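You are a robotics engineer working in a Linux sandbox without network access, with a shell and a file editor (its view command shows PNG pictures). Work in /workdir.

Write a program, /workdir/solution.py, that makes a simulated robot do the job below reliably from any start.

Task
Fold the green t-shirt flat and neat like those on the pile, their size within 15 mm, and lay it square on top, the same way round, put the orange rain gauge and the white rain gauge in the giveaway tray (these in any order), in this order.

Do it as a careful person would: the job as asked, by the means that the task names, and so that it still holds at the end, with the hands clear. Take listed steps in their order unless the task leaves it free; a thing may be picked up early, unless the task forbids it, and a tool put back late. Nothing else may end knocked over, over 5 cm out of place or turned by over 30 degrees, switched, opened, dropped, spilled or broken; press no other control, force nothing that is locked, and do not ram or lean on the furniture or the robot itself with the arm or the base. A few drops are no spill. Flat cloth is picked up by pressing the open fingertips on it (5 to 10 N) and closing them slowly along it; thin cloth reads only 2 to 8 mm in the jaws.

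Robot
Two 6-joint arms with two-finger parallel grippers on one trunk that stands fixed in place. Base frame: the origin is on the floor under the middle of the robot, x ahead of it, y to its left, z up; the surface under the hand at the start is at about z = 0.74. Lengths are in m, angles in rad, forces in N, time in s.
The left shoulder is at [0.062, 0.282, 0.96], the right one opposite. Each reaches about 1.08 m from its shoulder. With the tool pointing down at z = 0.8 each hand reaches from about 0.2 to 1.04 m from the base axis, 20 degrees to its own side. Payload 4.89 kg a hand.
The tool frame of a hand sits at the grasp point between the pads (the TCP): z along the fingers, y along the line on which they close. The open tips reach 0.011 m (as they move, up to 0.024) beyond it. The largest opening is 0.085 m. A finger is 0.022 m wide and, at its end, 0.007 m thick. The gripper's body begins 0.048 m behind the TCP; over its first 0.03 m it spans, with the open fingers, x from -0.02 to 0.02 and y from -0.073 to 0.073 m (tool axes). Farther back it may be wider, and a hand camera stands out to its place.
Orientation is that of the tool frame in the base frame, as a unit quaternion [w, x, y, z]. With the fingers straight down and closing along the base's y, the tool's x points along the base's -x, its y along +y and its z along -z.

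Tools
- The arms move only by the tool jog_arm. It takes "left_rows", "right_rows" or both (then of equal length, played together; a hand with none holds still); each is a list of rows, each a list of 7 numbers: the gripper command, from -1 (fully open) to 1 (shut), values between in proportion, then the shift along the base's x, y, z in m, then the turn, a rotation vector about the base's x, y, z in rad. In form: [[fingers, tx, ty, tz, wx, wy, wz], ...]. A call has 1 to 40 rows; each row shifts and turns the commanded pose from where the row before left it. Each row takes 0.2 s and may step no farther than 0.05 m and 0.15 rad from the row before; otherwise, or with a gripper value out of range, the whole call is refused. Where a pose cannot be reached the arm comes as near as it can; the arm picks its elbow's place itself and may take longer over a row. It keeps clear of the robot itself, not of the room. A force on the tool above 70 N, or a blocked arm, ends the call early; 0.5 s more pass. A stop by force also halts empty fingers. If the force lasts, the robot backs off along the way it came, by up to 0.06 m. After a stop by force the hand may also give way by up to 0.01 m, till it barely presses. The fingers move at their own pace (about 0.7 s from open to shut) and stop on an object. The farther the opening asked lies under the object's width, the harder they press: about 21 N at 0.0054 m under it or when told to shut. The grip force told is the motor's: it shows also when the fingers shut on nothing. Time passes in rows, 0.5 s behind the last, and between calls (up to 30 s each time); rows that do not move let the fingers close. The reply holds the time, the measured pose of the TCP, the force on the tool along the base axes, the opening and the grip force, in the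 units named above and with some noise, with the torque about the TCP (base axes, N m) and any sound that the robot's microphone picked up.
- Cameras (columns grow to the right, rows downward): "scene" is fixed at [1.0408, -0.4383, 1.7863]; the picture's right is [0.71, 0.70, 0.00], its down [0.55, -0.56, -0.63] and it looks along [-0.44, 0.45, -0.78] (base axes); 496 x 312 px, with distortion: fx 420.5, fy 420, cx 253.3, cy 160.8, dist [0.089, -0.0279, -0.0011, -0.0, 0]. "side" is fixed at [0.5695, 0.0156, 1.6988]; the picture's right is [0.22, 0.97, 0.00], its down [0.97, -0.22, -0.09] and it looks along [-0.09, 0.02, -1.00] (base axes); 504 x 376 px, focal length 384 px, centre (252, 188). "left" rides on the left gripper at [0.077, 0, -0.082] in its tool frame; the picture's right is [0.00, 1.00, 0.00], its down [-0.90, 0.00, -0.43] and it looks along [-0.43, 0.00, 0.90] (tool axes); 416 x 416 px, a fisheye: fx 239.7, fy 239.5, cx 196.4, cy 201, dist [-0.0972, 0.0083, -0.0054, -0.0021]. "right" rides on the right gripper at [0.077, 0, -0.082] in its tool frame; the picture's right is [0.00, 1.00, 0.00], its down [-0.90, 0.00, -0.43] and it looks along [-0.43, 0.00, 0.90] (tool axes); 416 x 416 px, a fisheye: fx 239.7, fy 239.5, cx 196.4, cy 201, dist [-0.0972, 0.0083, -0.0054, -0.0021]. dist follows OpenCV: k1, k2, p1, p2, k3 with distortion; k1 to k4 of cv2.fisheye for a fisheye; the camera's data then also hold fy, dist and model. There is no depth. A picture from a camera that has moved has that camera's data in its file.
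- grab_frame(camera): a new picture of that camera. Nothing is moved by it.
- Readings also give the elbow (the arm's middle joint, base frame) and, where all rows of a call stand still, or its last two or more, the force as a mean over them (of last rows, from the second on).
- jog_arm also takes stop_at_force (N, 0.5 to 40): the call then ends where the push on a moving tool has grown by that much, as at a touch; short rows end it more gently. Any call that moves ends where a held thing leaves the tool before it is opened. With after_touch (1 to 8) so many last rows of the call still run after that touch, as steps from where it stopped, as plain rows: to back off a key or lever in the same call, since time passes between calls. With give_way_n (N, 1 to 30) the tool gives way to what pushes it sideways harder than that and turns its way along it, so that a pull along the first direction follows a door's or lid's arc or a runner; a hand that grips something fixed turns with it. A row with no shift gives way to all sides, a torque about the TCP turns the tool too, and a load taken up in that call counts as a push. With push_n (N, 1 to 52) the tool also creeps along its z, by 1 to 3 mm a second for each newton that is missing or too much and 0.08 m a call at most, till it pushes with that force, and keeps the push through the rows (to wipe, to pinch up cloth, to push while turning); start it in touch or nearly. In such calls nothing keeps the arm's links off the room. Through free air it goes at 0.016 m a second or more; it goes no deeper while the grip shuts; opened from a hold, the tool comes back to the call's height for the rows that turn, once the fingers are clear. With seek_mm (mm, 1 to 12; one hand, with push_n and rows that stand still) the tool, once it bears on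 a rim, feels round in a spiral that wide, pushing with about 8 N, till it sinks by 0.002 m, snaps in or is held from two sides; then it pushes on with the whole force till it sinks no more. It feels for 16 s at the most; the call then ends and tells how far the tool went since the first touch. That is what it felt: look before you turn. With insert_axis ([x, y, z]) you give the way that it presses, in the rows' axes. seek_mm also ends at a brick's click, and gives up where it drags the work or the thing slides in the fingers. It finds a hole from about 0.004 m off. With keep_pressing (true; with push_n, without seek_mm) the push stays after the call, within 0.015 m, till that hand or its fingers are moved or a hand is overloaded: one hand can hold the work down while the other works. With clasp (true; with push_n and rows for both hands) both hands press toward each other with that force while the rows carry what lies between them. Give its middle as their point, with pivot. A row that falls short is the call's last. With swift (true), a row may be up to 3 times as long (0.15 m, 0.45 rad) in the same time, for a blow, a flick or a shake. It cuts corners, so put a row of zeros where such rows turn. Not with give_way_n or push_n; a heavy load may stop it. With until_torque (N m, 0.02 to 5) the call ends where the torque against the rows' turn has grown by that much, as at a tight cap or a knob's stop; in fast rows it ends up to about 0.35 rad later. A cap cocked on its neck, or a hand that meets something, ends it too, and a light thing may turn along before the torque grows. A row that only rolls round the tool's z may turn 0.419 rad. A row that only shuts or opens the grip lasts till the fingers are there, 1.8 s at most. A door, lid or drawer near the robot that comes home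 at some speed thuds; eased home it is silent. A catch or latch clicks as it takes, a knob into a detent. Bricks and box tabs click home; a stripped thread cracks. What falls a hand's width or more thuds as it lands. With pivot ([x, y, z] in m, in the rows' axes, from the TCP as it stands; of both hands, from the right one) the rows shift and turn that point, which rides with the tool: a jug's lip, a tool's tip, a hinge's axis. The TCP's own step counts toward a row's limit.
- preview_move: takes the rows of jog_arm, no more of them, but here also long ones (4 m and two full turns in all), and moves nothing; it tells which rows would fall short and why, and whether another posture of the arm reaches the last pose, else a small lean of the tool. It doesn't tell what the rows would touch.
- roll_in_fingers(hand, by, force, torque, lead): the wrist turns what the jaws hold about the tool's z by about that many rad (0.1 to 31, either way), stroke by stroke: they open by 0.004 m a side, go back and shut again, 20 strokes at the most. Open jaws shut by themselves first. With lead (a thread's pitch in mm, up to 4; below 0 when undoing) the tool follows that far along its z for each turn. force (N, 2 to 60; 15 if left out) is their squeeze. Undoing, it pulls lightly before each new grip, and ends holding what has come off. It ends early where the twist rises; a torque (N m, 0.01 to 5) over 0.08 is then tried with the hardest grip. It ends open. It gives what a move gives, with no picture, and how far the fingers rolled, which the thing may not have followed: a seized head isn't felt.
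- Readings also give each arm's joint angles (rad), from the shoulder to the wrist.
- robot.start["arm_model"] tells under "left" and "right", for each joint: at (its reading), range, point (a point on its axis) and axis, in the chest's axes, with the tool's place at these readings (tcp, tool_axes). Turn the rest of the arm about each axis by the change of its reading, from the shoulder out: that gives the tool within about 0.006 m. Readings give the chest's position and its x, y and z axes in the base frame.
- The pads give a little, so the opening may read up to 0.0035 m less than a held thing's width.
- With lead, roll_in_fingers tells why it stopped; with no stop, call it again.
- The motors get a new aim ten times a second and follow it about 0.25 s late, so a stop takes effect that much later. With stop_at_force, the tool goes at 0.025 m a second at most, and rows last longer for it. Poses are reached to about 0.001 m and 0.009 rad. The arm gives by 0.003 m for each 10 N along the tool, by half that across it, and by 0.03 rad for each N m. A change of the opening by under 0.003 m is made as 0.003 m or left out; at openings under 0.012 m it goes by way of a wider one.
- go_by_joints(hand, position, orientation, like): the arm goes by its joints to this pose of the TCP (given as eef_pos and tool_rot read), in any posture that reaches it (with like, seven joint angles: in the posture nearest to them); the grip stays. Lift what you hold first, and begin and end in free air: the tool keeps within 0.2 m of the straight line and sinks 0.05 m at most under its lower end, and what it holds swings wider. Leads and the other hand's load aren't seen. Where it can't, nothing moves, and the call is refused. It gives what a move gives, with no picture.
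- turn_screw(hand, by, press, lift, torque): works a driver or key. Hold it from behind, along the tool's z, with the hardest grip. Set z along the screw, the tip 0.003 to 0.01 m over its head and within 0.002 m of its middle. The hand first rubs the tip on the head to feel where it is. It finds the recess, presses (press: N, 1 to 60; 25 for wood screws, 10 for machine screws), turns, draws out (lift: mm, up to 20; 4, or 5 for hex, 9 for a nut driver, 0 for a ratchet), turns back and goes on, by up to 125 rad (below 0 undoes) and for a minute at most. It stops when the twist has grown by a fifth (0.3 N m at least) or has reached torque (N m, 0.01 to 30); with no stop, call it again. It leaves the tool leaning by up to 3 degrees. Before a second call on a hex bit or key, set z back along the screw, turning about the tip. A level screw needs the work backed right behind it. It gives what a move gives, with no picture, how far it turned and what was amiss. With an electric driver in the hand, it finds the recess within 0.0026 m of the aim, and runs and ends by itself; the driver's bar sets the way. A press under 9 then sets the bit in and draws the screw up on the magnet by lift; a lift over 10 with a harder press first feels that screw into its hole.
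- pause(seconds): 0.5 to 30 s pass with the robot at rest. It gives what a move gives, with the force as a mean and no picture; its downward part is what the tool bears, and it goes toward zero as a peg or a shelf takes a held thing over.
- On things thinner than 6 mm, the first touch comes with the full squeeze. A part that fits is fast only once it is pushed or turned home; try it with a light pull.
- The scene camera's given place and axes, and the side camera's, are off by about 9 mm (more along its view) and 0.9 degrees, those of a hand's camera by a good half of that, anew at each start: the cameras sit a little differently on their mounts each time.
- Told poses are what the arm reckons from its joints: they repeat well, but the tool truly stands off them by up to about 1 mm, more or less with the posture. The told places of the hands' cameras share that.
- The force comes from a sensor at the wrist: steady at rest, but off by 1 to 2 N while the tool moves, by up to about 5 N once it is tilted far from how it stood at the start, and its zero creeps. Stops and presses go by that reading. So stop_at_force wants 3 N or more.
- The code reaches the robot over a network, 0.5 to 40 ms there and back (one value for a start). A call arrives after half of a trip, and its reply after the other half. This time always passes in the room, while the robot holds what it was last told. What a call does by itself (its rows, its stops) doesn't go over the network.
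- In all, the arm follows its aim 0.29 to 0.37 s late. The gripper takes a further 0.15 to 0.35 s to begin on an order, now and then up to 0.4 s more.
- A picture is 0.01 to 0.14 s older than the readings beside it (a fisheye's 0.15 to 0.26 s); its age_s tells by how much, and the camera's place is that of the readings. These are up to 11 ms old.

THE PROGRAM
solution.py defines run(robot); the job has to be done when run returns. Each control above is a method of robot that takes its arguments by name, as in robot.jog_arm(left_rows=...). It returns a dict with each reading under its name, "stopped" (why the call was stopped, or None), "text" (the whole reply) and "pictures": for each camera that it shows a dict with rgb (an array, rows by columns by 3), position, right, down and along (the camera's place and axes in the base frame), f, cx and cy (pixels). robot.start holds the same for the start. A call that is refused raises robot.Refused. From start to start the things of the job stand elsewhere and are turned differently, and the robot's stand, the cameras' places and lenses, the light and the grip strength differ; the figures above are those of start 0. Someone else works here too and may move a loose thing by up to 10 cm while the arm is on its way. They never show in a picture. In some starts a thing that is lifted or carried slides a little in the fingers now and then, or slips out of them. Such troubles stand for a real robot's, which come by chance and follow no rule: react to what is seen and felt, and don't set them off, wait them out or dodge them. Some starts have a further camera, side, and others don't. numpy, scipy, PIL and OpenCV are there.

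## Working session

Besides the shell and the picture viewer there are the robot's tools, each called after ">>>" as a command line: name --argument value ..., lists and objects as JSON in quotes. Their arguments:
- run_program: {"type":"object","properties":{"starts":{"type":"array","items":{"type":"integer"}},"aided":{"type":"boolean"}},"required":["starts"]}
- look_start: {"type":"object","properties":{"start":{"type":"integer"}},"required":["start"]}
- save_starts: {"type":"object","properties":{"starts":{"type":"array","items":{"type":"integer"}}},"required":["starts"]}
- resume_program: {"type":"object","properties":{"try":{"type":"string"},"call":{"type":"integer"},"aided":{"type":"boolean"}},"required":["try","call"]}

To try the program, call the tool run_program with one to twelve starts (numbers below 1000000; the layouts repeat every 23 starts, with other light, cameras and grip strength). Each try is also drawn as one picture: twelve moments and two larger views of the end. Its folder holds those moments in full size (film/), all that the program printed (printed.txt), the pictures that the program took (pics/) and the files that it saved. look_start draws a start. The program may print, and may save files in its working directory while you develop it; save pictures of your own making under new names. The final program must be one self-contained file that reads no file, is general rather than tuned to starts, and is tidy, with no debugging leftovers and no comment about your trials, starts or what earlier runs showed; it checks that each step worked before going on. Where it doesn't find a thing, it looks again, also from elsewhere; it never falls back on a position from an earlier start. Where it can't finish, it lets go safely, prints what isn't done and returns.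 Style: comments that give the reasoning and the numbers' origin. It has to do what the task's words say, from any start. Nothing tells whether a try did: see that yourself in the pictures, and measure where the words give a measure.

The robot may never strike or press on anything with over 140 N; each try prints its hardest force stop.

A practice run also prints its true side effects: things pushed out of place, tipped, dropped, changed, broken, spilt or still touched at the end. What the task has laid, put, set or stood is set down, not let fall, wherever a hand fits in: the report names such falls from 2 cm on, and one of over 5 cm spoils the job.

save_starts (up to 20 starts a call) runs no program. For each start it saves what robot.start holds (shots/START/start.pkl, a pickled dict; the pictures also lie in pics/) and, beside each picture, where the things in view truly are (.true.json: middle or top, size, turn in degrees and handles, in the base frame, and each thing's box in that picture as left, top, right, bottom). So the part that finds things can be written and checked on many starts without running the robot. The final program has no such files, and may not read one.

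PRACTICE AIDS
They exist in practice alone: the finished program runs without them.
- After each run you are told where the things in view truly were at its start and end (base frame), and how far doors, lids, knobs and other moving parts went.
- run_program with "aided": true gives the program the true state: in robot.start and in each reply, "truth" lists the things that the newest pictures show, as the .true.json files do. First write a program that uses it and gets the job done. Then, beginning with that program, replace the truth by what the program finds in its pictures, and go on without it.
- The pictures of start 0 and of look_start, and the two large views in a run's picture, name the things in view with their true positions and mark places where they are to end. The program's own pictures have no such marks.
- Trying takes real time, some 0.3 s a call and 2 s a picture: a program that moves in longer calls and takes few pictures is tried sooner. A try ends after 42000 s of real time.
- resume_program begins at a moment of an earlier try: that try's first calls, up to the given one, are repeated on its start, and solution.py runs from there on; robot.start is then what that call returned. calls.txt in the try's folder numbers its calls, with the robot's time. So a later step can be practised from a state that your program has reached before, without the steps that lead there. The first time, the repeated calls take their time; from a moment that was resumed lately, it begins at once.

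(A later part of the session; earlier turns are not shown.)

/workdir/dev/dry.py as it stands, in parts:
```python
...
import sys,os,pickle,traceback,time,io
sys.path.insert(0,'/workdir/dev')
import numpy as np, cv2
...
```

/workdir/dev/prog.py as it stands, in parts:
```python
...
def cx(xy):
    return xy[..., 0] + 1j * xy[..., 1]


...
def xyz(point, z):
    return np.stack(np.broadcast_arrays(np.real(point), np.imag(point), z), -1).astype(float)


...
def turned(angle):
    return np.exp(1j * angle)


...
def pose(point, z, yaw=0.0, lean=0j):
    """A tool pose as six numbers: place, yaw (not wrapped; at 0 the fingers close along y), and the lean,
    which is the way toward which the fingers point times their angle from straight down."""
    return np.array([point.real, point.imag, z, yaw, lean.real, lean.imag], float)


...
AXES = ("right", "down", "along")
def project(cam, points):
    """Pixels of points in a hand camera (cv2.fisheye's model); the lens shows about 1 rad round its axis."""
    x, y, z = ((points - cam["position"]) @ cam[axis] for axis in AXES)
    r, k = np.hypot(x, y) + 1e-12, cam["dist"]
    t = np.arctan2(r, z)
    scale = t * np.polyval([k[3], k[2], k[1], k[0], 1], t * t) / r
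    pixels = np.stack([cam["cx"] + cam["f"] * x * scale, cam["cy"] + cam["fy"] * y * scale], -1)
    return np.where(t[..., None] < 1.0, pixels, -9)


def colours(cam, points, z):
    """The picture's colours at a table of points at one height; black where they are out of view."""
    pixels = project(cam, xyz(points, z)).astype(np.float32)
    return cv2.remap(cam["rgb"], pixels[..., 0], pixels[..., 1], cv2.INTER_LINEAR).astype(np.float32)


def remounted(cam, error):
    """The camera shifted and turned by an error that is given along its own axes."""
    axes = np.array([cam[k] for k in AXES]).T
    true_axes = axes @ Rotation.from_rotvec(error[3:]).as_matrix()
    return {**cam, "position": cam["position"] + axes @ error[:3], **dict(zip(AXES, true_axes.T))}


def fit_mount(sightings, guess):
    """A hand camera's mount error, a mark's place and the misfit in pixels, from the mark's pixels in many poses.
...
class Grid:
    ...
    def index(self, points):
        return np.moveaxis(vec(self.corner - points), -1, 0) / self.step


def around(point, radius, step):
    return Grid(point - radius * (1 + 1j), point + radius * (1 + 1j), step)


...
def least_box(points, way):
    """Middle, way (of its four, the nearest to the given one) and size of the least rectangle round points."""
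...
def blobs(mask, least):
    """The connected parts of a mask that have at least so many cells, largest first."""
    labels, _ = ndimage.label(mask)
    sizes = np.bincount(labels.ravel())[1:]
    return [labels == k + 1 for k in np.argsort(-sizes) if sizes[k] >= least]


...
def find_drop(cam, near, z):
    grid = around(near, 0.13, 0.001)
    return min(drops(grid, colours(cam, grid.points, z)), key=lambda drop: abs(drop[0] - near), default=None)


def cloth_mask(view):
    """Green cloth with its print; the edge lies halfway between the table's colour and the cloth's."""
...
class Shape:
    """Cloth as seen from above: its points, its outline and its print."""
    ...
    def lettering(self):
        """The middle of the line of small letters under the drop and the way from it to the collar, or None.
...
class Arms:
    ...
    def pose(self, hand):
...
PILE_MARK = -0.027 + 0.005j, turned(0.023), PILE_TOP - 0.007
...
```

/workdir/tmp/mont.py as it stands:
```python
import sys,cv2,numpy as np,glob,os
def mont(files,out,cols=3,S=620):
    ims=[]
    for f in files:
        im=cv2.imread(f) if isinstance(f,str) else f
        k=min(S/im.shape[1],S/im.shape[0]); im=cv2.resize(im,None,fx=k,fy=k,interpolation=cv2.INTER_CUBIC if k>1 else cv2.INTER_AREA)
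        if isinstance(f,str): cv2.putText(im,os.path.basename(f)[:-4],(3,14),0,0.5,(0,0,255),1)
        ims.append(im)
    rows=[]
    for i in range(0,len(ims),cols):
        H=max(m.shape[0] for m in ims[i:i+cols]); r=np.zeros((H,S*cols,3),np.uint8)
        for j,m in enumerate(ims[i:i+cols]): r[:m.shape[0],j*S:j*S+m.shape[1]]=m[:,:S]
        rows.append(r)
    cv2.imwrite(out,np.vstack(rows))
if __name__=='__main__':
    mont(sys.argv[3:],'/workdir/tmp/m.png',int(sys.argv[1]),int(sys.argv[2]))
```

View /workdir/runs/052_start250/film.png

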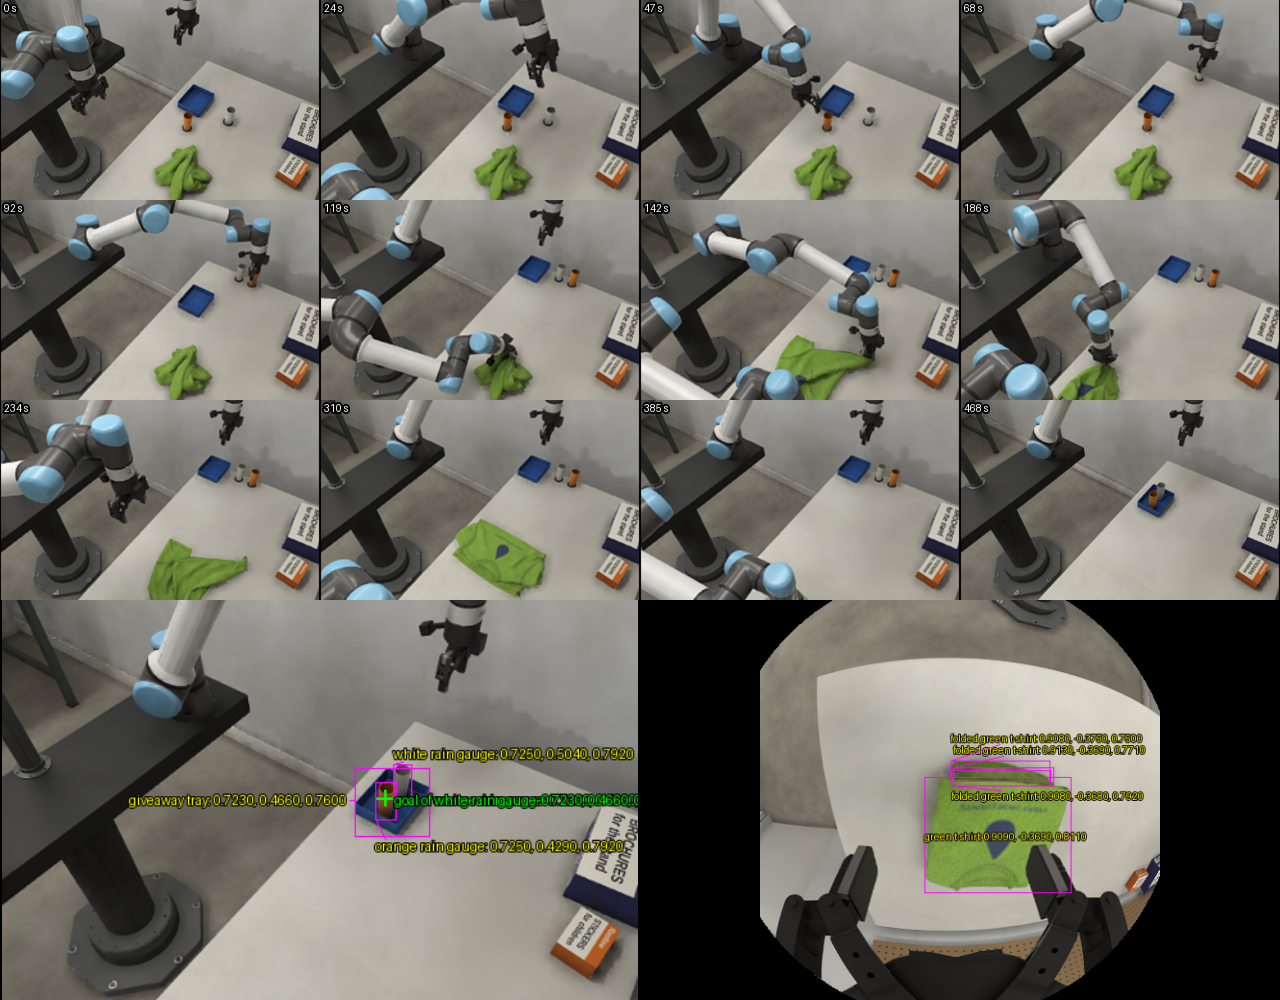

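```bash
cd /workdir && cat > tmp/ev.py <<'E'
"""End state of unaided tries: last right picture from above, against the reported true pile pose. args: RUN start:x:y:yaw ..."""
import sys,glob,json,cv2,numpy as np
sys.path[:0]=['/workdir/dev','/workdir/tmp']
from prog import *
from mont import mont
def load(f):
    c=json.load(open(f[:-3]+'json')); c.update({k:np.array(c[k],float) for k in('position',*AXES)}); c['rgb']=cv2.imread(f)[:,:,::-1].copy(); return c
V=[]
for a in sys.argv[2:]:
    s,x,y,yaw=a.split(':'); m=complex(float(x),float(y)); u=turned(np.radians(float(yaw)+90))
    F=sorted(glob.glob('/workdir/runs/%s_start%s/pics/*_right.png'%(sys.argv[1],s)))
    cams=[load(f) for f in F[3:14]]
    err,mark=np.zeros(6),xyz(m+u*PILE_MARK[0],PILE_MARK[2])
    for _ in range(2):
        seen=[(c,find_drop(remounted(c,err),cx(mark),mark[2])) for c in cams]
        err,mark,mis=fit_mount([(c,project(remounted(c,err),xyz(d[0],mark[2]))) for c,d in seen if d],mark)
    d0=find_drop(remounted(cams[0],err),cx(mark),mark[2]); w0=d0[1]/PILE_MARK[1]; m0=d0[0]-w0*PILE_MARK[0]
    cam=remounted(load(F[-1]),err)
    g=around(0j,0.17,0.001); v=colours(cam,m+u*g.points,0.822); sh=Shape(g,v,blobs(cloth_mask(v),1)[0]); L=sh.line; k=sh.lettering()
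    b=least_box(L,1)
    print(s,'fit %.2f'%mis,'pile moved %.3f %.1fdeg'%(abs(m-m0),np.degrees(np.angle(u/w0))),'| x %.3f %.3f y %.3f %.3f size %.3f x %.3f'%(L.real.min(),L.real.max(),L.imag.min(),L.imag.max(),np.ptp(L.real),np.ptp(L.imag)),'| box %.3f x %.3f turn %.1f'%(b[2].real,b[2].imag,np.degrees(np.angle(b[1]))),'fill %.2f'%(sh.area/b[2].real/b[2].imag),'letters',k and '%.1fdeg'%np.degrees(np.angle(k[1])))
    v=np.clip(v,0,255).astype('u1').copy(); px=lambda z:tuple(int(q) for q in g.index(z)[::-1])
    cv2.rectangle(v,px(.122+.1075j),px(-.122-.1075j),(0,0,255),1); cv2.rectangle(v,px(.137+.1225j),px(-.137-.1225j),(255,0,0),1); cv2.putText(v,s,(3,14),0,0.5,(255,0,0),1)
    f=cv2.imread('/workdir/runs/%s_start%s/film.png'%(sys.argv[1],s))
    V.append(np.vstack([cv2.resize(v[:,:,::-1],(480,480),interpolation=cv2.INTER_CUBIC),cv2.resize(f[600:,:640],(480,300),interpolation=cv2.INTER_AREA)]))
V+=[V[0]*0]*(-len(V)%3)
cv2.imwrite('/workdir/tmp/m.png',np.vstack([np.hstack(V[i:i+3]) for i in range(0,len(V),3)]))
E
python tmp/ev.py 052 230:0.652:-0.525:-67 231:0.51:-0.613:-93 233:0.642:-0.693:-64 238:0.469:-0.718:-67 239:0.575:-0.646:-73 250:0.908:-0.368:-98
```

```text
230 fit 0.20 pile moved 0.002 0.3deg | x -0.119 0.126 y -0.105 0.114 size 0.245 x 0.219 | box 0.245 x 0.217 turn 1.0 fill 0.93 letters 1.1deg
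231 fit 0.19 pile moved 0.003 0.4deg | x -0.124 0.121 y -0.108 0.113 size 0.245 x 0.221 | box 0.245 x 0.221 turn 0.0 fill 0.92 letters 0.1deg
233 fit 0.22 pile moved 0.003 -0.4deg | x -0.123 0.121 y -0.109 0.113 size 0.244 x 0.222 | box 0.244 x 0.221 turn 0.4 fill 0.93 letters 1.1deg
238 fit 0.16 pile moved 0.004 0.4deg | x -0.128 0.117 y -0.110 0.116 size 0.245 x 0.226 | box 0.240 x 0.230 turn -1.7 fill 0.91 letters 1.5deg
239 fit 0.17 pile moved 0.004 0.4deg | x -0.120 0.124 y -0.107 0.112 size 0.244 x 0.219 | box 0.244 x 0.219 turn 0.0 fill 0.94 letters -0.3deg
250 fit 0.27 pile moved 0.017 0.1deg | x -0.118 0.127 y -0.111 0.118 size 0.245 x 0.229 | box 0.239 x 0.229 turn 4.7 fill 0.91 letters 3.3deg
```

View /workdir/tmp/m.png

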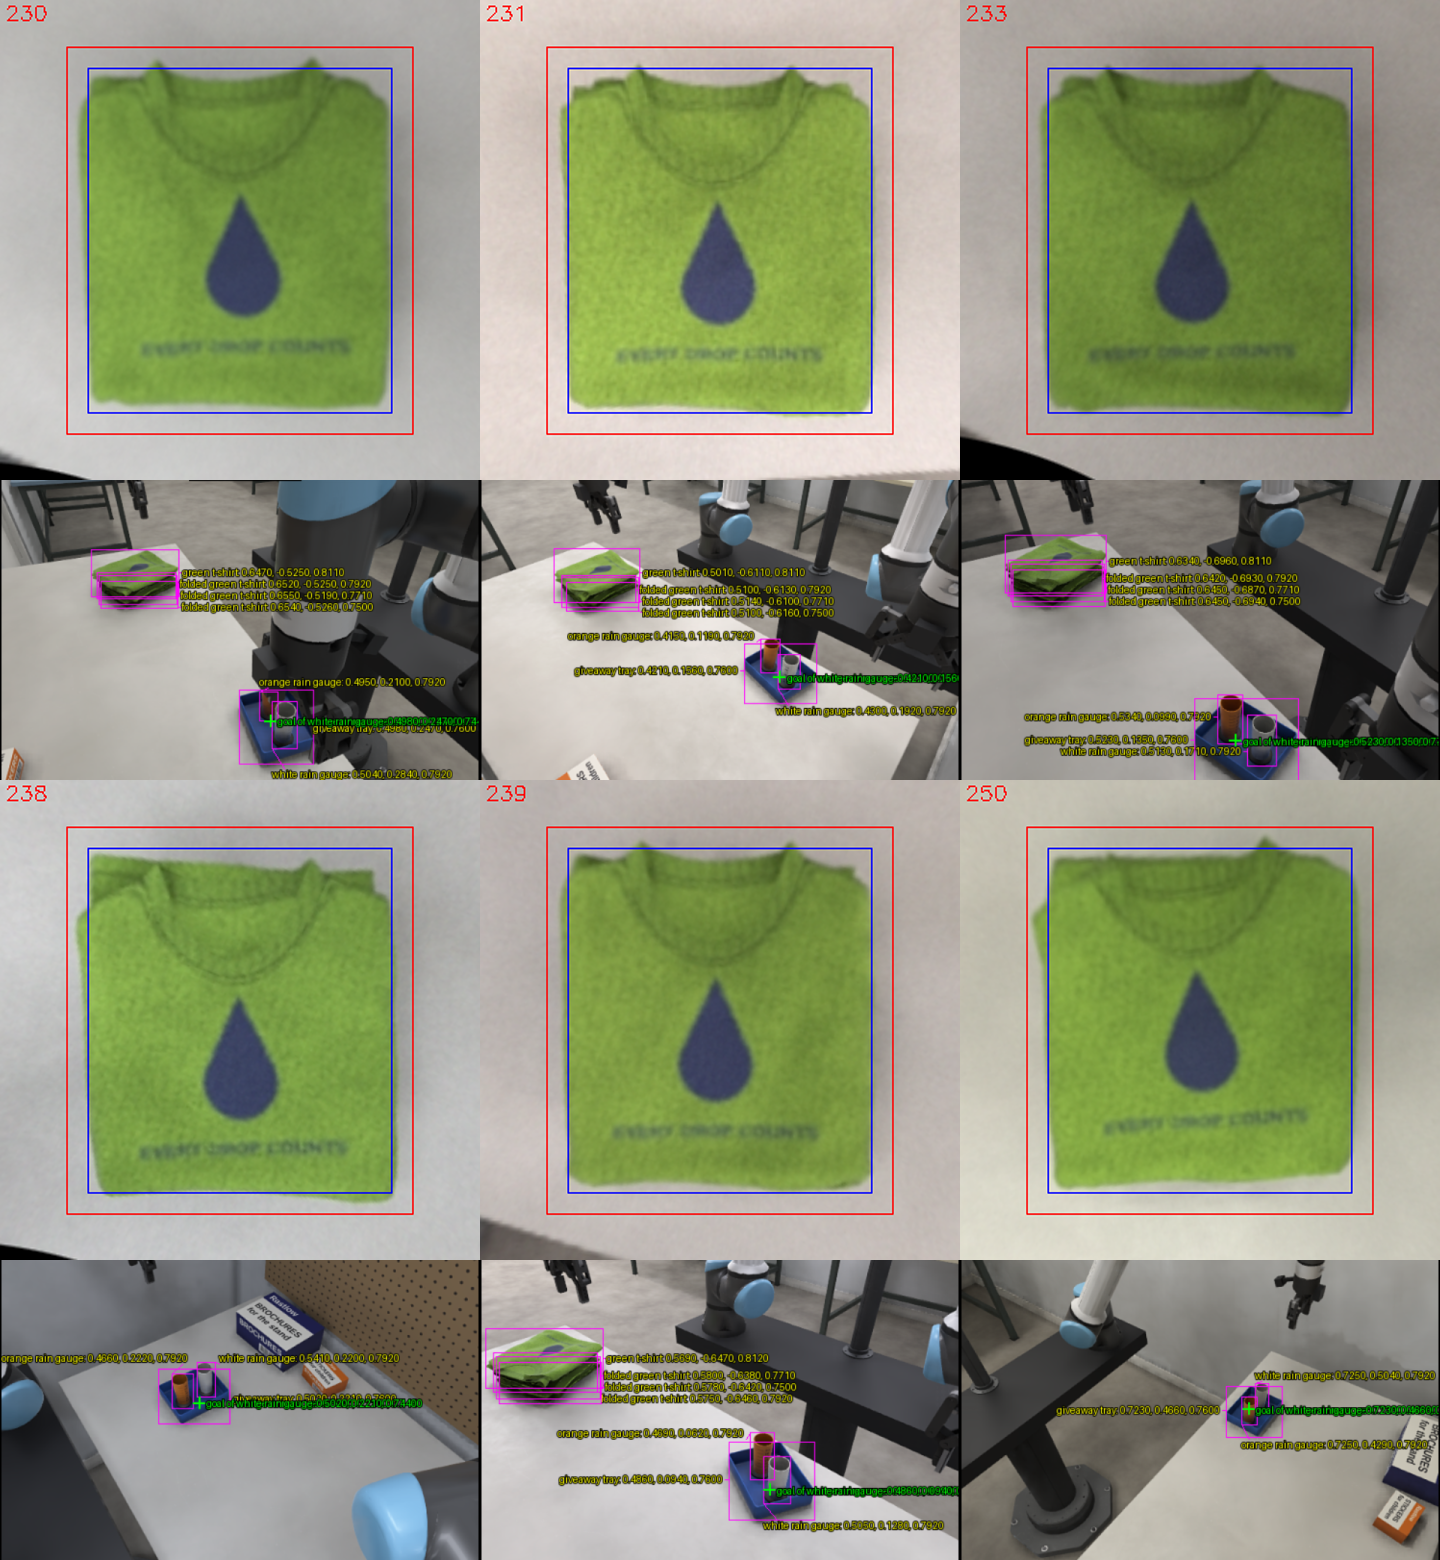

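```bash
cd /workdir && cp solution.py old/solution052.py && grep -H "SETBACK" runs/02[2-9]_*/log.txt runs/030_*/log.txt | cut -c1-170 | head -60
```

```text
runs/022_start40/log.txt:SETBACK ('no free sleeve shows beside the hem',) halve>shake_out
runs/022_start40/log.txt:SETBACK ('an arm fell short',) halve>shake_out>release
runs/022_start42/log.txt:SETBACK ('no free sleeve shows beside the hem',) halve>shake_out
runs/022_start42/log.txt:SETBACK ('no free sleeve shows beside the hem',) halve>shake_out
runs/022_start43/log.txt:SETBACK ('an arm fell short',) halve>lay_by_hem>drag_down
runs/022_start43/log.txt:SETBACK ('no free sleeve shows beside the hem',) halve>shake_out
runs/022_start51/log.txt:SETBACK ('no free sleeve shows beside the hem',) halve>shake_out
runs/022_start51/log.txt:SETBACK ('no free sleeve shows beside the hem',) halve>shake_out
runs/022_start54/log.txt:SETBACK ('an arm fell short',) halve>lay_by_hem>hang
runs/022_start54/log.txt:SETBACK ('an arm fell short',) halve>shake_out>lay_by_diagonal>pinch>travel
runs/022_start54/log.txt:SETBACK ('the shirt hung short, so it was not held by a corner',) halve>shake_out>lay_by_diagonal
runs/022_start54/log.txt:SETBACK ('no free sleeve shows beside the hem',) halve>shake_out
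runs/022_start56/log.txt:SETBACK ('an arm fell short',) halve>shake_out>drag_down
runs/022_start56/log.txt:SETBACK ('the shirt hung short, so it was not held by a corner',) halve>shake_out>lay_by_diagonal
runs/022_start56/log.txt:SETBACK ('the shirt hung short, so it was not held by a corner',) halve>shake_out>lay_by_diagonal
runs/022_start56/log.txt:SETBACK ('no free sleeve shows beside the hem',) halve>shake_out
runs/024_start65/log.txt:SETBACK ('the pile is not back in its place',) push_home
runs/024_start79/log.txt:SETBACK ('an arm fell short',) __init__>calibrate>travel
runs/025_start50/log.txt:SETBACK ('the shirt is not to be seen',) take_off_pile>shape
runs/025_start50/log.txt:SETBACK ('the shirt is not to be seen',) take_off_pile>shape
runs/025_start50/log.txt:SETBACK ('the shirt is not to be seen',) halve>shake_out>lay_by_diagonal>shape
runs/025_start50/log.txt:SETBACK ('the shirt hung short, so it was not held by a corner',) halve>shake_out>lay_by_diagonal
runs/025_start50/log.txt:SETBACK ('no free sleeve shows beside the hem',) halve>shake_out
runs/025_start50/log.txt:SETBACK ('the shirt hung short, so it was not held by a corner',) halve>shake_out>lay_by_diagonal
runs/025_start50/log.txt:SETBACK ('no free sleeve shows beside the hem',) halve>shake_out
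runs/025_start68/log.txt:SETBACK ('the shirt is not to be seen',) take_off_pile>shape
runs/025_start68/log.txt:SETBACK ('the shirt hung short, so it was not held by a corner',) halve>shake_out>lay_by_diagonal
runs/025_start68/log.txt:SETBACK ('a pose is out of reach',) halve>lay_by_hem>hang
runs/025_start68/log.txt:SETBACK ('the shirt is not to be seen',) halve>look>shape
runs/025_start68/log.txt:SETBACK ('the shirt is not to be seen',) halve>look>shape
runs/025_start68/log.txt:SETBACK ('the shirt is not to be seen',) halve>look>shape
runs/025_start68/log.txt:SETBACK ('the shirt is not to be seen',) halve>look>shape
runs/025_start68/log.txt:SETBACK ('the shirt is not to be seen',) halve>look>shape
runs/025_start68/log.txt:SETBACK ('the shirt is not to be seen',) halve>look>shape
runs/025_start68/log.txt:SETBACK ('the shirt is not to be seen',) halve>look>shape
runs/025_start68/log.txt:SETBACK ('the shirt is not to be seen',) halve>look>shape
runs/025_start68/log.txt:SETBACK ('the shirt is not to be seen',) halve>look>shape
runs/025_start68/log.txt:SETBACK ('the shirt is not to be seen',) halve>look
runs/025_start71/log.txt:SETBACK ('the load slipped out of the fingers',) set_aside>carry_gauge
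runs/025_start71/log.txt:SETBACK ('the shirt is not to be seen',) take_off_pile>shape
runs/025_start71/log.txt:SETBACK ('no free sleeve shows beside the hem',) halve>shake_out
runs/025_start71/log.txt:SETBACK ('the shirt hung short, so it was not held by a corner',) halve>shake_out>lay_by_diagonal
runs/025_start71/log.txt:SETBACK ('stopped in row 9 (right hand): the force on the tool passed its limit at 70 N (the readings are from after the stop); the commanded pos
runs/025_start74/log.txt:SETBACK ('the shirt is not to be seen',) halve>look>shape
runs/025_start74/log.txt:SETBACK ('the shirt is not to be seen',) halve>look>shape
runs/025_start74/log.txt:SETBACK ('the shirt is not to be seen',) halve>look>shape
runs/025_start74/log.txt:SETBACK ('the shirt is not to be seen',) halve>look>shape
runs/025_start74/log.txt:SETBACK ('the shirt is not to be seen',) halve>look>shape
runs/025_start74/log.txt:SETBACK ('the shirt is not to be seen',) halve>look>shape
runs/025_start74/log.txt:SETBACK ('the shirt is not to be seen',) halve>look>shape
runs/025_start74/log.txt:SETBACK ('the shirt is not to be seen',) halve>look>shape
runs/025_start74/log.txt:SETBACK ('the shirt is not to be seen',) halve>look>shape
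runs/025_start74/log.txt:SETBACK ('the shirt is not to be seen',) halve>look
runs/027_start71/log.txt:SETBACK ('the pile is not back in its place',) push_home
runs/030_start102/log.txt:SETBACK ('an arm fell short',) __init__>calibrate>travel
runs/030_start102/log.txt:SETBACK ('the shirt is not to be seen',) take_off_pile>shape
runs/030_start111/log.txt:SETBACK ('the shirt hung short, so it was not held by a corner',) halve>shake_out>lay_by_diagonal
runs/030_start111/log.txt:SETBACK ('the shirt is not to be seen',) take_off_pile>shape
```

>>> run_program --starts '[232,241,243,244,251,252]'

```text
start 232: the program ran to its end; ended at 348 s after 229 calls; force stops 0; side effects: none; picture: runs/053_start232/film.png
truly, at the start (base frame, m): green t-shirt middle [0.826, -0.377, 0.766], its own corners (two of the hem, then the upper outer ends) [[0.784, -0.419, 0.746], [0.791, -0.365, 0.742], [0.848, -0.404, 0.741], [0.771, -0.242, 0.747]], the middle of its top edge [0.849, -0.326, 0.742], 20% lying open; orange rain gauge middle [0.942, 0.064, 0.788], turned -45.0 degrees; giveaway tray top [0.768, 0.021, 0.744], turned -89.0 degrees; white rain gauge middle [0.899, -0.088, 0.788], turned -13.0 degrees; giveaway tray middle [0.768, 0.021, 0.76], turned -89.0 degrees
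truly, at the end (base frame, m): green t-shirt middle [0.846, -0.688, 0.811], its own corners (two of the hem, then the upper outer ends) [[0.988, -0.668, 0.809], [0.924, -0.754, 0.803], [0.868, -0.659, 0.803], [0.876, -0.716, 0.811]], the middle of its top edge [0.954, -0.746, 0.809], 31% lying open; orange rain gauge middle [0.768, -0.016, 0.792], turned 45.0 degrees; giveaway tray top [0.769, 0.021, 0.744], turned -90.0 degrees; white rain gauge middle [0.768, 0.057, 0.792], turned 77.0 degrees; folded green t-shirt middle [0.86, -0.693, 0.792], turned -117.0 degrees; folded green t-shirt middle [0.865, -0.69, 0.771], turned -115.0 degrees; folded green t-shirt middle [0.86, -0.692, 0.75], turned -117.0 degrees
The folded shirt measures 0.250 by 0.227 m.
The shirt is on the pile and both gauges are in the tray.

start 241: the program ran to its end; ended at 321 s after 215 calls; force stops 0; side effects: none; picture: runs/053_start241/film.png
truly, at the start (base frame, m): green t-shirt middle [0.657, -0.221, 0.766], its own corners (two of the hem, then the upper outer ends) [[0.603, -0.247, 0.746], [0.627, -0.199, 0.742], [0.669, -0.254, 0.741], [0.648, -0.075, 0.747]], the middle of its top edge [0.695, -0.18, 0.742], 20% lying open; orange rain gauge middle [0.778, 0.158, 0.788], turned 62.0 degrees; giveaway tray top [0.515, 0.236, 0.744], turned -109.0 degrees; white rain gauge middle [0.672, 0.306, 0.788], turned -33.0 degrees; giveaway tray middle [0.515, 0.236, 0.76], turned -109.0 degrees
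truly, at the end (base frame, m): green t-shirt middle [0.676, -0.504, 0.811], its own corners (two of the hem, then the upper outer ends) [[0.768, -0.394, 0.816], [0.771, -0.496, 0.804], [0.689, -0.471, 0.803], [0.702, -0.523, 0.81]], the middle of its top edge [0.786, -0.445, 0.81], 31% lying open; orange rain gauge middle [0.502, 0.203, 0.792], turned 133.0 degrees; giveaway tray top [0.513, 0.238, 0.744], turned -109.0 degrees; white rain gauge middle [0.526, 0.273, 0.792], turned 39.0 degrees; folded green t-shirt middle [0.684, -0.499, 0.792], turned -67.0 degrees; folded green t-shirt middle [0.687, -0.493, 0.771], turned -66.0 degrees; folded green t-shirt middle [0.686, -0.499, 0.75], turned -68.0 degrees; giveaway tray middle [0.513, 0.238, 0.76], turned -109.0 degrees
The folded shirt measures 0.242 by 0.223 m.
The shirt is on the pile and both gauges are in the tray.

start 243: the program ran to its end; ended at 315 s after 206 calls; force stops 0; side effects: none; picture: runs/053_start243/film.png
truly, at the start (base frame, m): green t-shirt middle [0.7, -0.139, 0.766], its own corners (two of the hem, then the upper outer ends) [[0.658, -0.181, 0.746], [0.665, -0.128, 0.742], [0.722, -0.166, 0.741], [0.644, -0.004, 0.747]], the middle of its top edge [0.723, -0.088, 0.742], 20% lying open; orange rain gauge middle [0.876, 0.153, 0.788], turned 41.0 degrees; giveaway tray top [0.508, 0.248, 0.744], turned -82.0 degrees; white rain gauge middle [0.783, 0.224, 0.788], turned -50.0 degrees; giveaway tray middle [0.508, 0.248, 0.76], turned -82.0 degrees; folded green t-shirt middle [0.65, -0.494, 0.792], turned -105.0 degrees; folded green t-shirt middle [0.655, -0.497, 0.771], turned -104.0 degrees; folded green t-shirt middle [0.648, -0.5, 0.75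], turned -106.0 degrees
truly, at the end (base frame, m): green t-shirt middle [0.627, -0.489, 0.811], its own corners (two of the hem, then the upper outer ends) [[0.763, -0.458, 0.804], [0.712, -0.534, 0.804], [0.661, -0.464, 0.803], [0.653, -0.522, 0.812]], the middle of its top edge [0.752, -0.51, 0.808], 30% lying open; orange rain gauge middle [0.514, 0.211, 0.792], turned -44.0 degrees; giveaway tray top [0.508, 0.247, 0.744], turned -82.0 degrees; white rain gauge middle [0.505, 0.283, 0.792], turned -133.0 degrees; folded green t-shirt middle [0.637, -0.49, 0.792], turned -103.0 degrees; folded green t-shirt middle [0.642, -0.494, 0.771], turned -102.0 degrees; folded green t-shirt middle [0.636, -0.497, 0.75], turned -105.0 degrees; giveaway tray middle [0.508, 0.247, 0.76], turned -82.0 degrees
The folded shirt measures 0.244 by 0.223 m.
The shirt is on the pile and both gauges are in the tray.

start 244: the program ran to its end; ended at 324 s after 216 calls; force stops 0; side effects: none; picture: runs/053_start244/film.png
truly, at the start (base frame, m): green t-shirt middle [0.557, -0.315, 0.766], its own corners (two of the hem, then the upper outer ends) [[0.499, -0.329, 0.746], [0.533, -0.287, 0.742], [0.562, -0.349, 0.741], [0.579, -0.17, 0.747]], the middle of its top edge [0.603, -0.283, 0.742], 21% lying open; orange rain gauge middle [0.699, 0.017, 0.788], turned 21.0 degrees; giveaway tray top [0.472, -0.028, 0.744], turned -143.0 degrees; white rain gauge middle [0.466, 0.199, 0.788], turned 102.0 degrees; giveaway tray middle [0.472, -0.028, 0.76], turned -143.0 degrees; folded green t-shirt middle [0.504, -0.647, 0.792], turned -68.0 degrees; folded green t-shirt middle [0.507, -0.641, 0.771], turned -66.0 degrees; folded green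 t-shirt middle [0.504, -0.647, 0.75], turned -69.0 degrees; brochure box middle [0.895, 0.22, 0.785], turned -86.0 degrees; sticker box middle [0.895, 0.0, 0.765], turned -97.0 degrees
truly, at the end (base frame, m): green t-shirt middle [0.497, -0.65, 0.811], its own corners (two of the hem, then the upper outer ends) [[0.588, -0.541, 0.804], [0.601, -0.632, 0.804], [0.5, -0.615, 0.803], [0.526, -0.659, 0.809]], the middle of its top edge [0.609, -0.594, 0.808], 31% lying open; orange rain gauge middle [0.443, -0.051, 0.792], turned 61.0 degrees; giveaway tray top [0.473, -0.028, 0.744], turned -142.0 degrees; white rain gauge middle [0.504, -0.004, 0.792], turned 140.0 degrees; folded green t-shirt middle [0.508, -0.646, 0.792], turned -67.0 degrees; folded green t-shirt middle [0.511, -0.641, 0.771], turned -66.0 degrees; folded green t-shirt middle [0.511, -0.646, 0.75], turned -68.0 degrees
The folded shirt measures 0.245 by 0.224 m.
The shirt is on the pile and both gauges are in the tray.

start 251: the program ran to its end; ended at 319 s after 214 calls; force stops 0; side effects: none; picture: runs/053_start251/film.png
truly, at the start (base frame, m): green t-shirt middle [0.636, -0.271, 0.766], its own corners (two of the hem, then the upper outer ends) [[0.582, -0.296, 0.746], [0.606, -0.248, 0.742], [0.647, -0.304, 0.741], [0.63, -0.125, 0.747]], the middle of its top edge [0.675, -0.231, 0.742], 20% lying open; orange rain gauge middle [0.689, 0.325, 0.788], turned 70.0 degrees; giveaway tray top [0.559, 0.087, 0.744], turned -61.0 degrees; white rain gauge middle [0.695, 0.245, 0.788], turned 110.0 degrees; giveaway tray middle [0.559, 0.087, 0.76], turned -61.0 degrees
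truly, at the end (base frame, m): green t-shirt middle [0.535, -0.67, 0.811], its own corners (two of the hem, then the upper outer ends) [[0.649, -0.569, 0.805], [0.638, -0.683, 0.803], [0.558, -0.638, 0.803], [0.564, -0.695, 0.81]], the middle of its top edge [0.657, -0.64, 0.807], 30% lying open; orange rain gauge middle [0.58, 0.053, 0.792], turned 55.0 degrees; giveaway tray top [0.56, 0.086, 0.744], turned -60.0 degrees; white rain gauge middle [0.541, 0.118, 0.792], turned 50.0 degrees; folded green t-shirt middle [0.543, -0.67, 0.792], turned -81.0 degrees; folded green t-shirt middle [0.549, -0.659, 0.771], turned -79.0 degrees; folded green t-shirt middle [0.547, -0.665, 0.75], turned -81.0 degrees; giveaway tray middle [0.56, 0.086, 0.76], turned -60.0 degrees
The folded shirt measures 0.245 by 0.227 m.
The shirt is on the pile and both gauges are in the tray.

start 252: the program ran to its end; ended at 357 s after 231 calls; force stops 0; side effects: none; picture: runs/053_start252/film.png
truly, at the start (base frame, m): green t-shirt middle [0.833, -0.377, 0.766], its own corners (two of the hem, then the upper outer ends) [[0.775, -0.389, 0.746], [0.809, -0.348, 0.742], [0.837, -0.412, 0.741], [0.859, -0.233, 0.747]], the middle of its top edge [0.88, -0.347, 0.742], 21% lying open; orange rain gauge middle [0.892, -0.004, 0.788], turned -154.0 degrees; giveaway tray top [0.729, -0.016, 0.744], turned 48.0 degrees; white rain gauge middle [0.789, 0.174, 0.788], turned 153.0 degrees; giveaway tray middle [0.729, -0.016, 0.76], turned 48.0 degrees
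truly, at the end (base frame, m): green t-shirt middle [0.787, -0.719, 0.812], its own corners (two of the hem, then the upper outer ends) [[0.93, -0.701, 0.801], [0.835, -0.759, 0.804], [0.807, -0.689, 0.803], [0.807, -0.752, 0.816]], the middle of its top edge [0.909, -0.759, 0.809], 31% lying open; orange rain gauge middle [0.706, -0.041, 0.792], turned -106.0 degrees; giveaway tray top [0.73, -0.014, 0.744], turned 48.0 degrees; white rain gauge middle [0.757, 0.013, 0.792], turned -158.0 degrees; folded green t-shirt middle [0.798, -0.72, 0.792], turned -108.0 degrees; folded green t-shirt middle [0.803, -0.722, 0.771], turned -107.0 degrees; folded green t-shirt middle [0.799, -0.726, 0.75], turned -108.0 degrees
The folded shirt measures 0.246 by 0.219 m.
The shirt is on the pile and both gauges are in the tray.
```

```bash
cd /workdir && python tmp/ev.py 053 232:0.86:-0.693:-117 241:0.684:-0.499:-67 243:0.637:-0.49:-103 244:0.508:-0.646:-67 251:0.543:-0.67:-81 252:0.798:-0.72:-108
```

```text
232 fit 0.24 pile moved 0.002 -0.1deg | x -0.131 0.118 y -0.113 0.115 size 0.249 x 0.228 | box 0.241 x 0.233 turn -2.3 fill 0.91 letters -2.2deg
241 fit 0.32 pile moved 0.004 1.3deg | x -0.122 0.119 y -0.112 0.112 size 0.241 x 0.224 | box 0.241 x 0.224 turn -0.1 fill 0.94 letters 1.5deg
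243 fit 0.20 pile moved 0.014 1.6deg | x -0.124 0.121 y -0.111 0.111 size 0.245 x 0.222 | box 0.245 x 0.222 turn -0.1 fill 0.93 letters 1.1deg
244 fit 0.13 pile moved 0.005 0.6deg | x -0.126 0.120 y -0.109 0.114 size 0.246 x 0.223 | box 0.246 x 0.223 turn 0.0 fill 0.92 letters 0.6deg
251 fit 0.17 pile moved 0.003 -0.0deg | x -0.122 0.123 y -0.111 0.117 size 0.245 x 0.228 | box 0.246 x 0.223 turn 2.1 fill 0.93 letters 2.9deg
252 fit 0.34 pile moved 0.007 0.2deg | x -0.128 0.119 y -0.110 0.109 size 0.247 x 0.219 | box 0.247 x 0.219 turn 0.0 fill 0.93 letters -1.7deg
```

View /workdir/tmp/m.png

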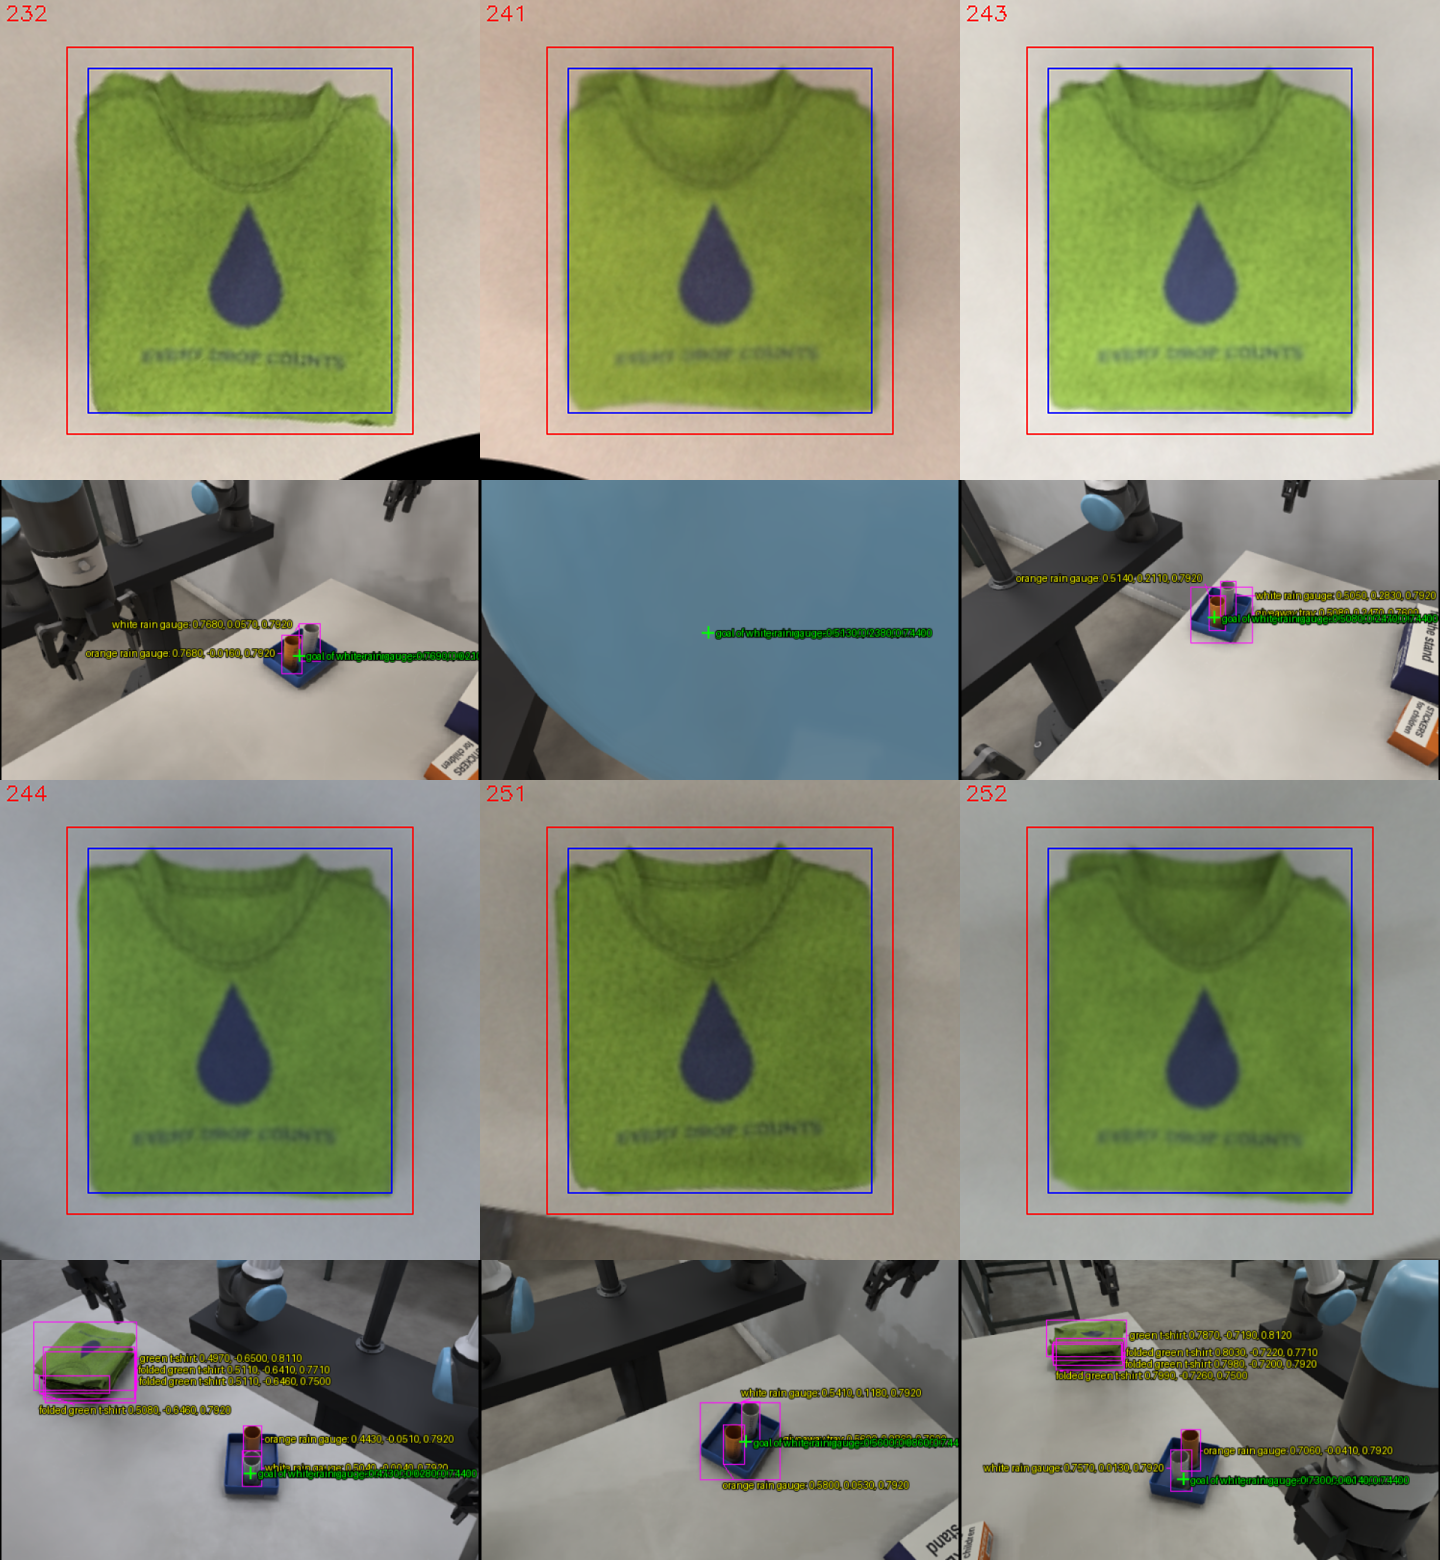

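```bash
cd /workdir && sed -i 's/v=colours(cam,m+u\*g.points,0.822)/v=colours(cam,m+u*g.points,float(os.environ.get("Z",0.812)))/; s/^import sys,glob/import os,sys,glob/' tmp/ev.py && python tmp/ev.py 052 230:0.652:-0.525:-67 231:0.51:-0.613:-93 233:0.642:-0.693:-64 238:0.469:-0.718:-67 239:0.575:-0.646:-73 250:0.908:-0.368:-98; python tmp/ev.py 053 232:0.86:-0.693:-117 241:0.684:-0.499:-67 243:0.637:-0.49:-103 244:0.508:-0.646:-67 251:0.543:-0.67:-81 252:0.798:-0.72:-108
python - <<'E'
import pickle,sys,glob,numpy as np
sys.path.insert(0,'dev')
from prog import *
# How far inside the seen outline do the true corner and neck vertices lie, each at its true height?
for f in sorted(glob.glob('runs/030_*/c*_home.pkl')+glob.glob('runs/04[67]_*/c*_laid.pkl')):
    cam,t,p,(m,u)=pickle.load(open(f,'rb')); o=[]
    for q in t['corners']+[t['neck']]:
        g=around(m,0.19,0.001); v=colours(cam,g.points,q[2]); k=blobs(cloth_mask(v),1)[0]; s=Shape(g,v,k); z=complex(*q[:2]); i=np.round(g.index(z)).astype(int)
        o.append('%+.0f@%.3f'%(1000*np.abs(s.line-z).min()*(1 if k[i[0],i[1]] else -1),q[2]))
    print(f,o)
E
```

```text
230 fit 0.20 pile moved 0.002 0.3deg | x -0.121 0.131 y -0.109 0.117 size 0.252 x 0.226 | box 0.252 x 0.225 turn 0.4 fill 0.93 letters 1.1deg
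231 fit 0.19 pile moved 0.003 0.4deg | x -0.127 0.126 y -0.111 0.116 size 0.253 x 0.227 | box 0.253 x 0.227 turn 0.0 fill 0.93 letters 0.6deg
233 fit 0.22 pile moved 0.003 -0.4deg | x -0.126 0.125 y -0.113 0.116 size 0.251 x 0.229 | box 0.252 x 0.228 turn 0.4 fill 0.93 letters 1.1deg
238 fit 0.16 pile moved 0.004 0.4deg | x -0.131 0.122 y -0.114 0.119 size 0.253 x 0.233 | box 0.248 x 0.237 turn -1.6 fill 0.91 letters 1.5deg
239 fit 0.17 pile moved 0.004 0.4deg | x -0.123 0.129 y -0.111 0.116 size 0.252 x 0.227 | box 0.252 x 0.227 turn -0.0 fill 0.93 letters 0.1deg
250 fit 0.27 pile moved 0.017 0.1deg | x -0.120 0.133 y -0.114 0.122 size 0.253 x 0.236 | box 0.247 x 0.236 turn 4.7 fill 0.91 letters 3.3deg
232 fit 0.24 pile moved 0.002 -0.1deg | x -0.133 0.124 y -0.116 0.120 size 0.257 x 0.236 | box 0.249 x 0.241 turn -2.2 fill 0.91 letters -2.2deg
241 fit 0.32 pile moved 0.004 1.3deg | x -0.125 0.124 y -0.116 0.115 size 0.249 x 0.231 | box 0.248 x 0.231 turn -0.2 fill 0.93 letters 2.0deg
243 fit 0.20 pile moved 0.014 1.6deg | x -0.127 0.127 y -0.114 0.115 size 0.254 x 0.229 | box 0.254 x 0.229 turn 0.0 fill 0.93 letters 1.1deg
244 fit 0.13 pile moved 0.005 0.6deg | x -0.129 0.125 y -0.113 0.117 size 0.253 x 0.230 | box 0.253 x 0.230 turn 0.0 fill 0.92 letters 0.6deg
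251 fit 0.17 pile moved 0.003 -0.0deg | x -0.125 0.128 y -0.114 0.120 size 0.253 x 0.234 | box 0.252 x 0.231 turn 1.4 fill 0.93 letters 2.9deg
252 fit 0.34 pile moved 0.007 0.2deg | x -0.131 0.124 y -0.113 0.113 size 0.255 x 0.226 | box 0.255 x 0.226 turn 0.0 fill 0.93 letters -1.7deg
runs/030_start102/c22_home.pkl ['+0@0.809', '+5@0.800', '-2@0.816', '-2@0.814', '-1@0.806']
runs/030_start104/c30_home.pkl ['-3@0.807', '-3@0.801', '-2@0.817', '-1@0.820', '+11@0.810']
runs/030_start109/c11_home.pkl ['+1@0.800', '+1@0.819', '-2@0.820', '+1@0.805', '+5@0.810']
runs/030_start111/c33_home.pkl ['+1@0.796', '-2@0.803', '+0@0.810', '+1@0.812', '+13@0.811']
runs/030_start97/c11_home.pkl ['-3@0.805', '+4@0.810', '-1@0.822', '-2@0.814', '-1@0.803']
runs/030_start98/c11_home.pkl ['-3@0.807', '-1@0.816', '-1@0.811', '-2@0.808', '-2@0.807']
runs/046_start102/c02_laid.pkl ['+1@0.809', '-4@0.815', '-1@0.824', '-1@0.815', '-1@0.807']
runs/046_start102/c04_laid.pkl ['+0@0.810', '-3@0.813', '-1@0.815', '-3@0.814', '-1@0.808']
runs/047_start111/c02_laid.pkl ['-2@0.814', '+1@0.823', '+0@0.814', '-3@0.812', '+0@0.806']
runs/047_start111/c04_laid.pkl ['-1@0.812', '-1@0.813', '-1@0.812', '-2@0.810', '+1@0.806']
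```

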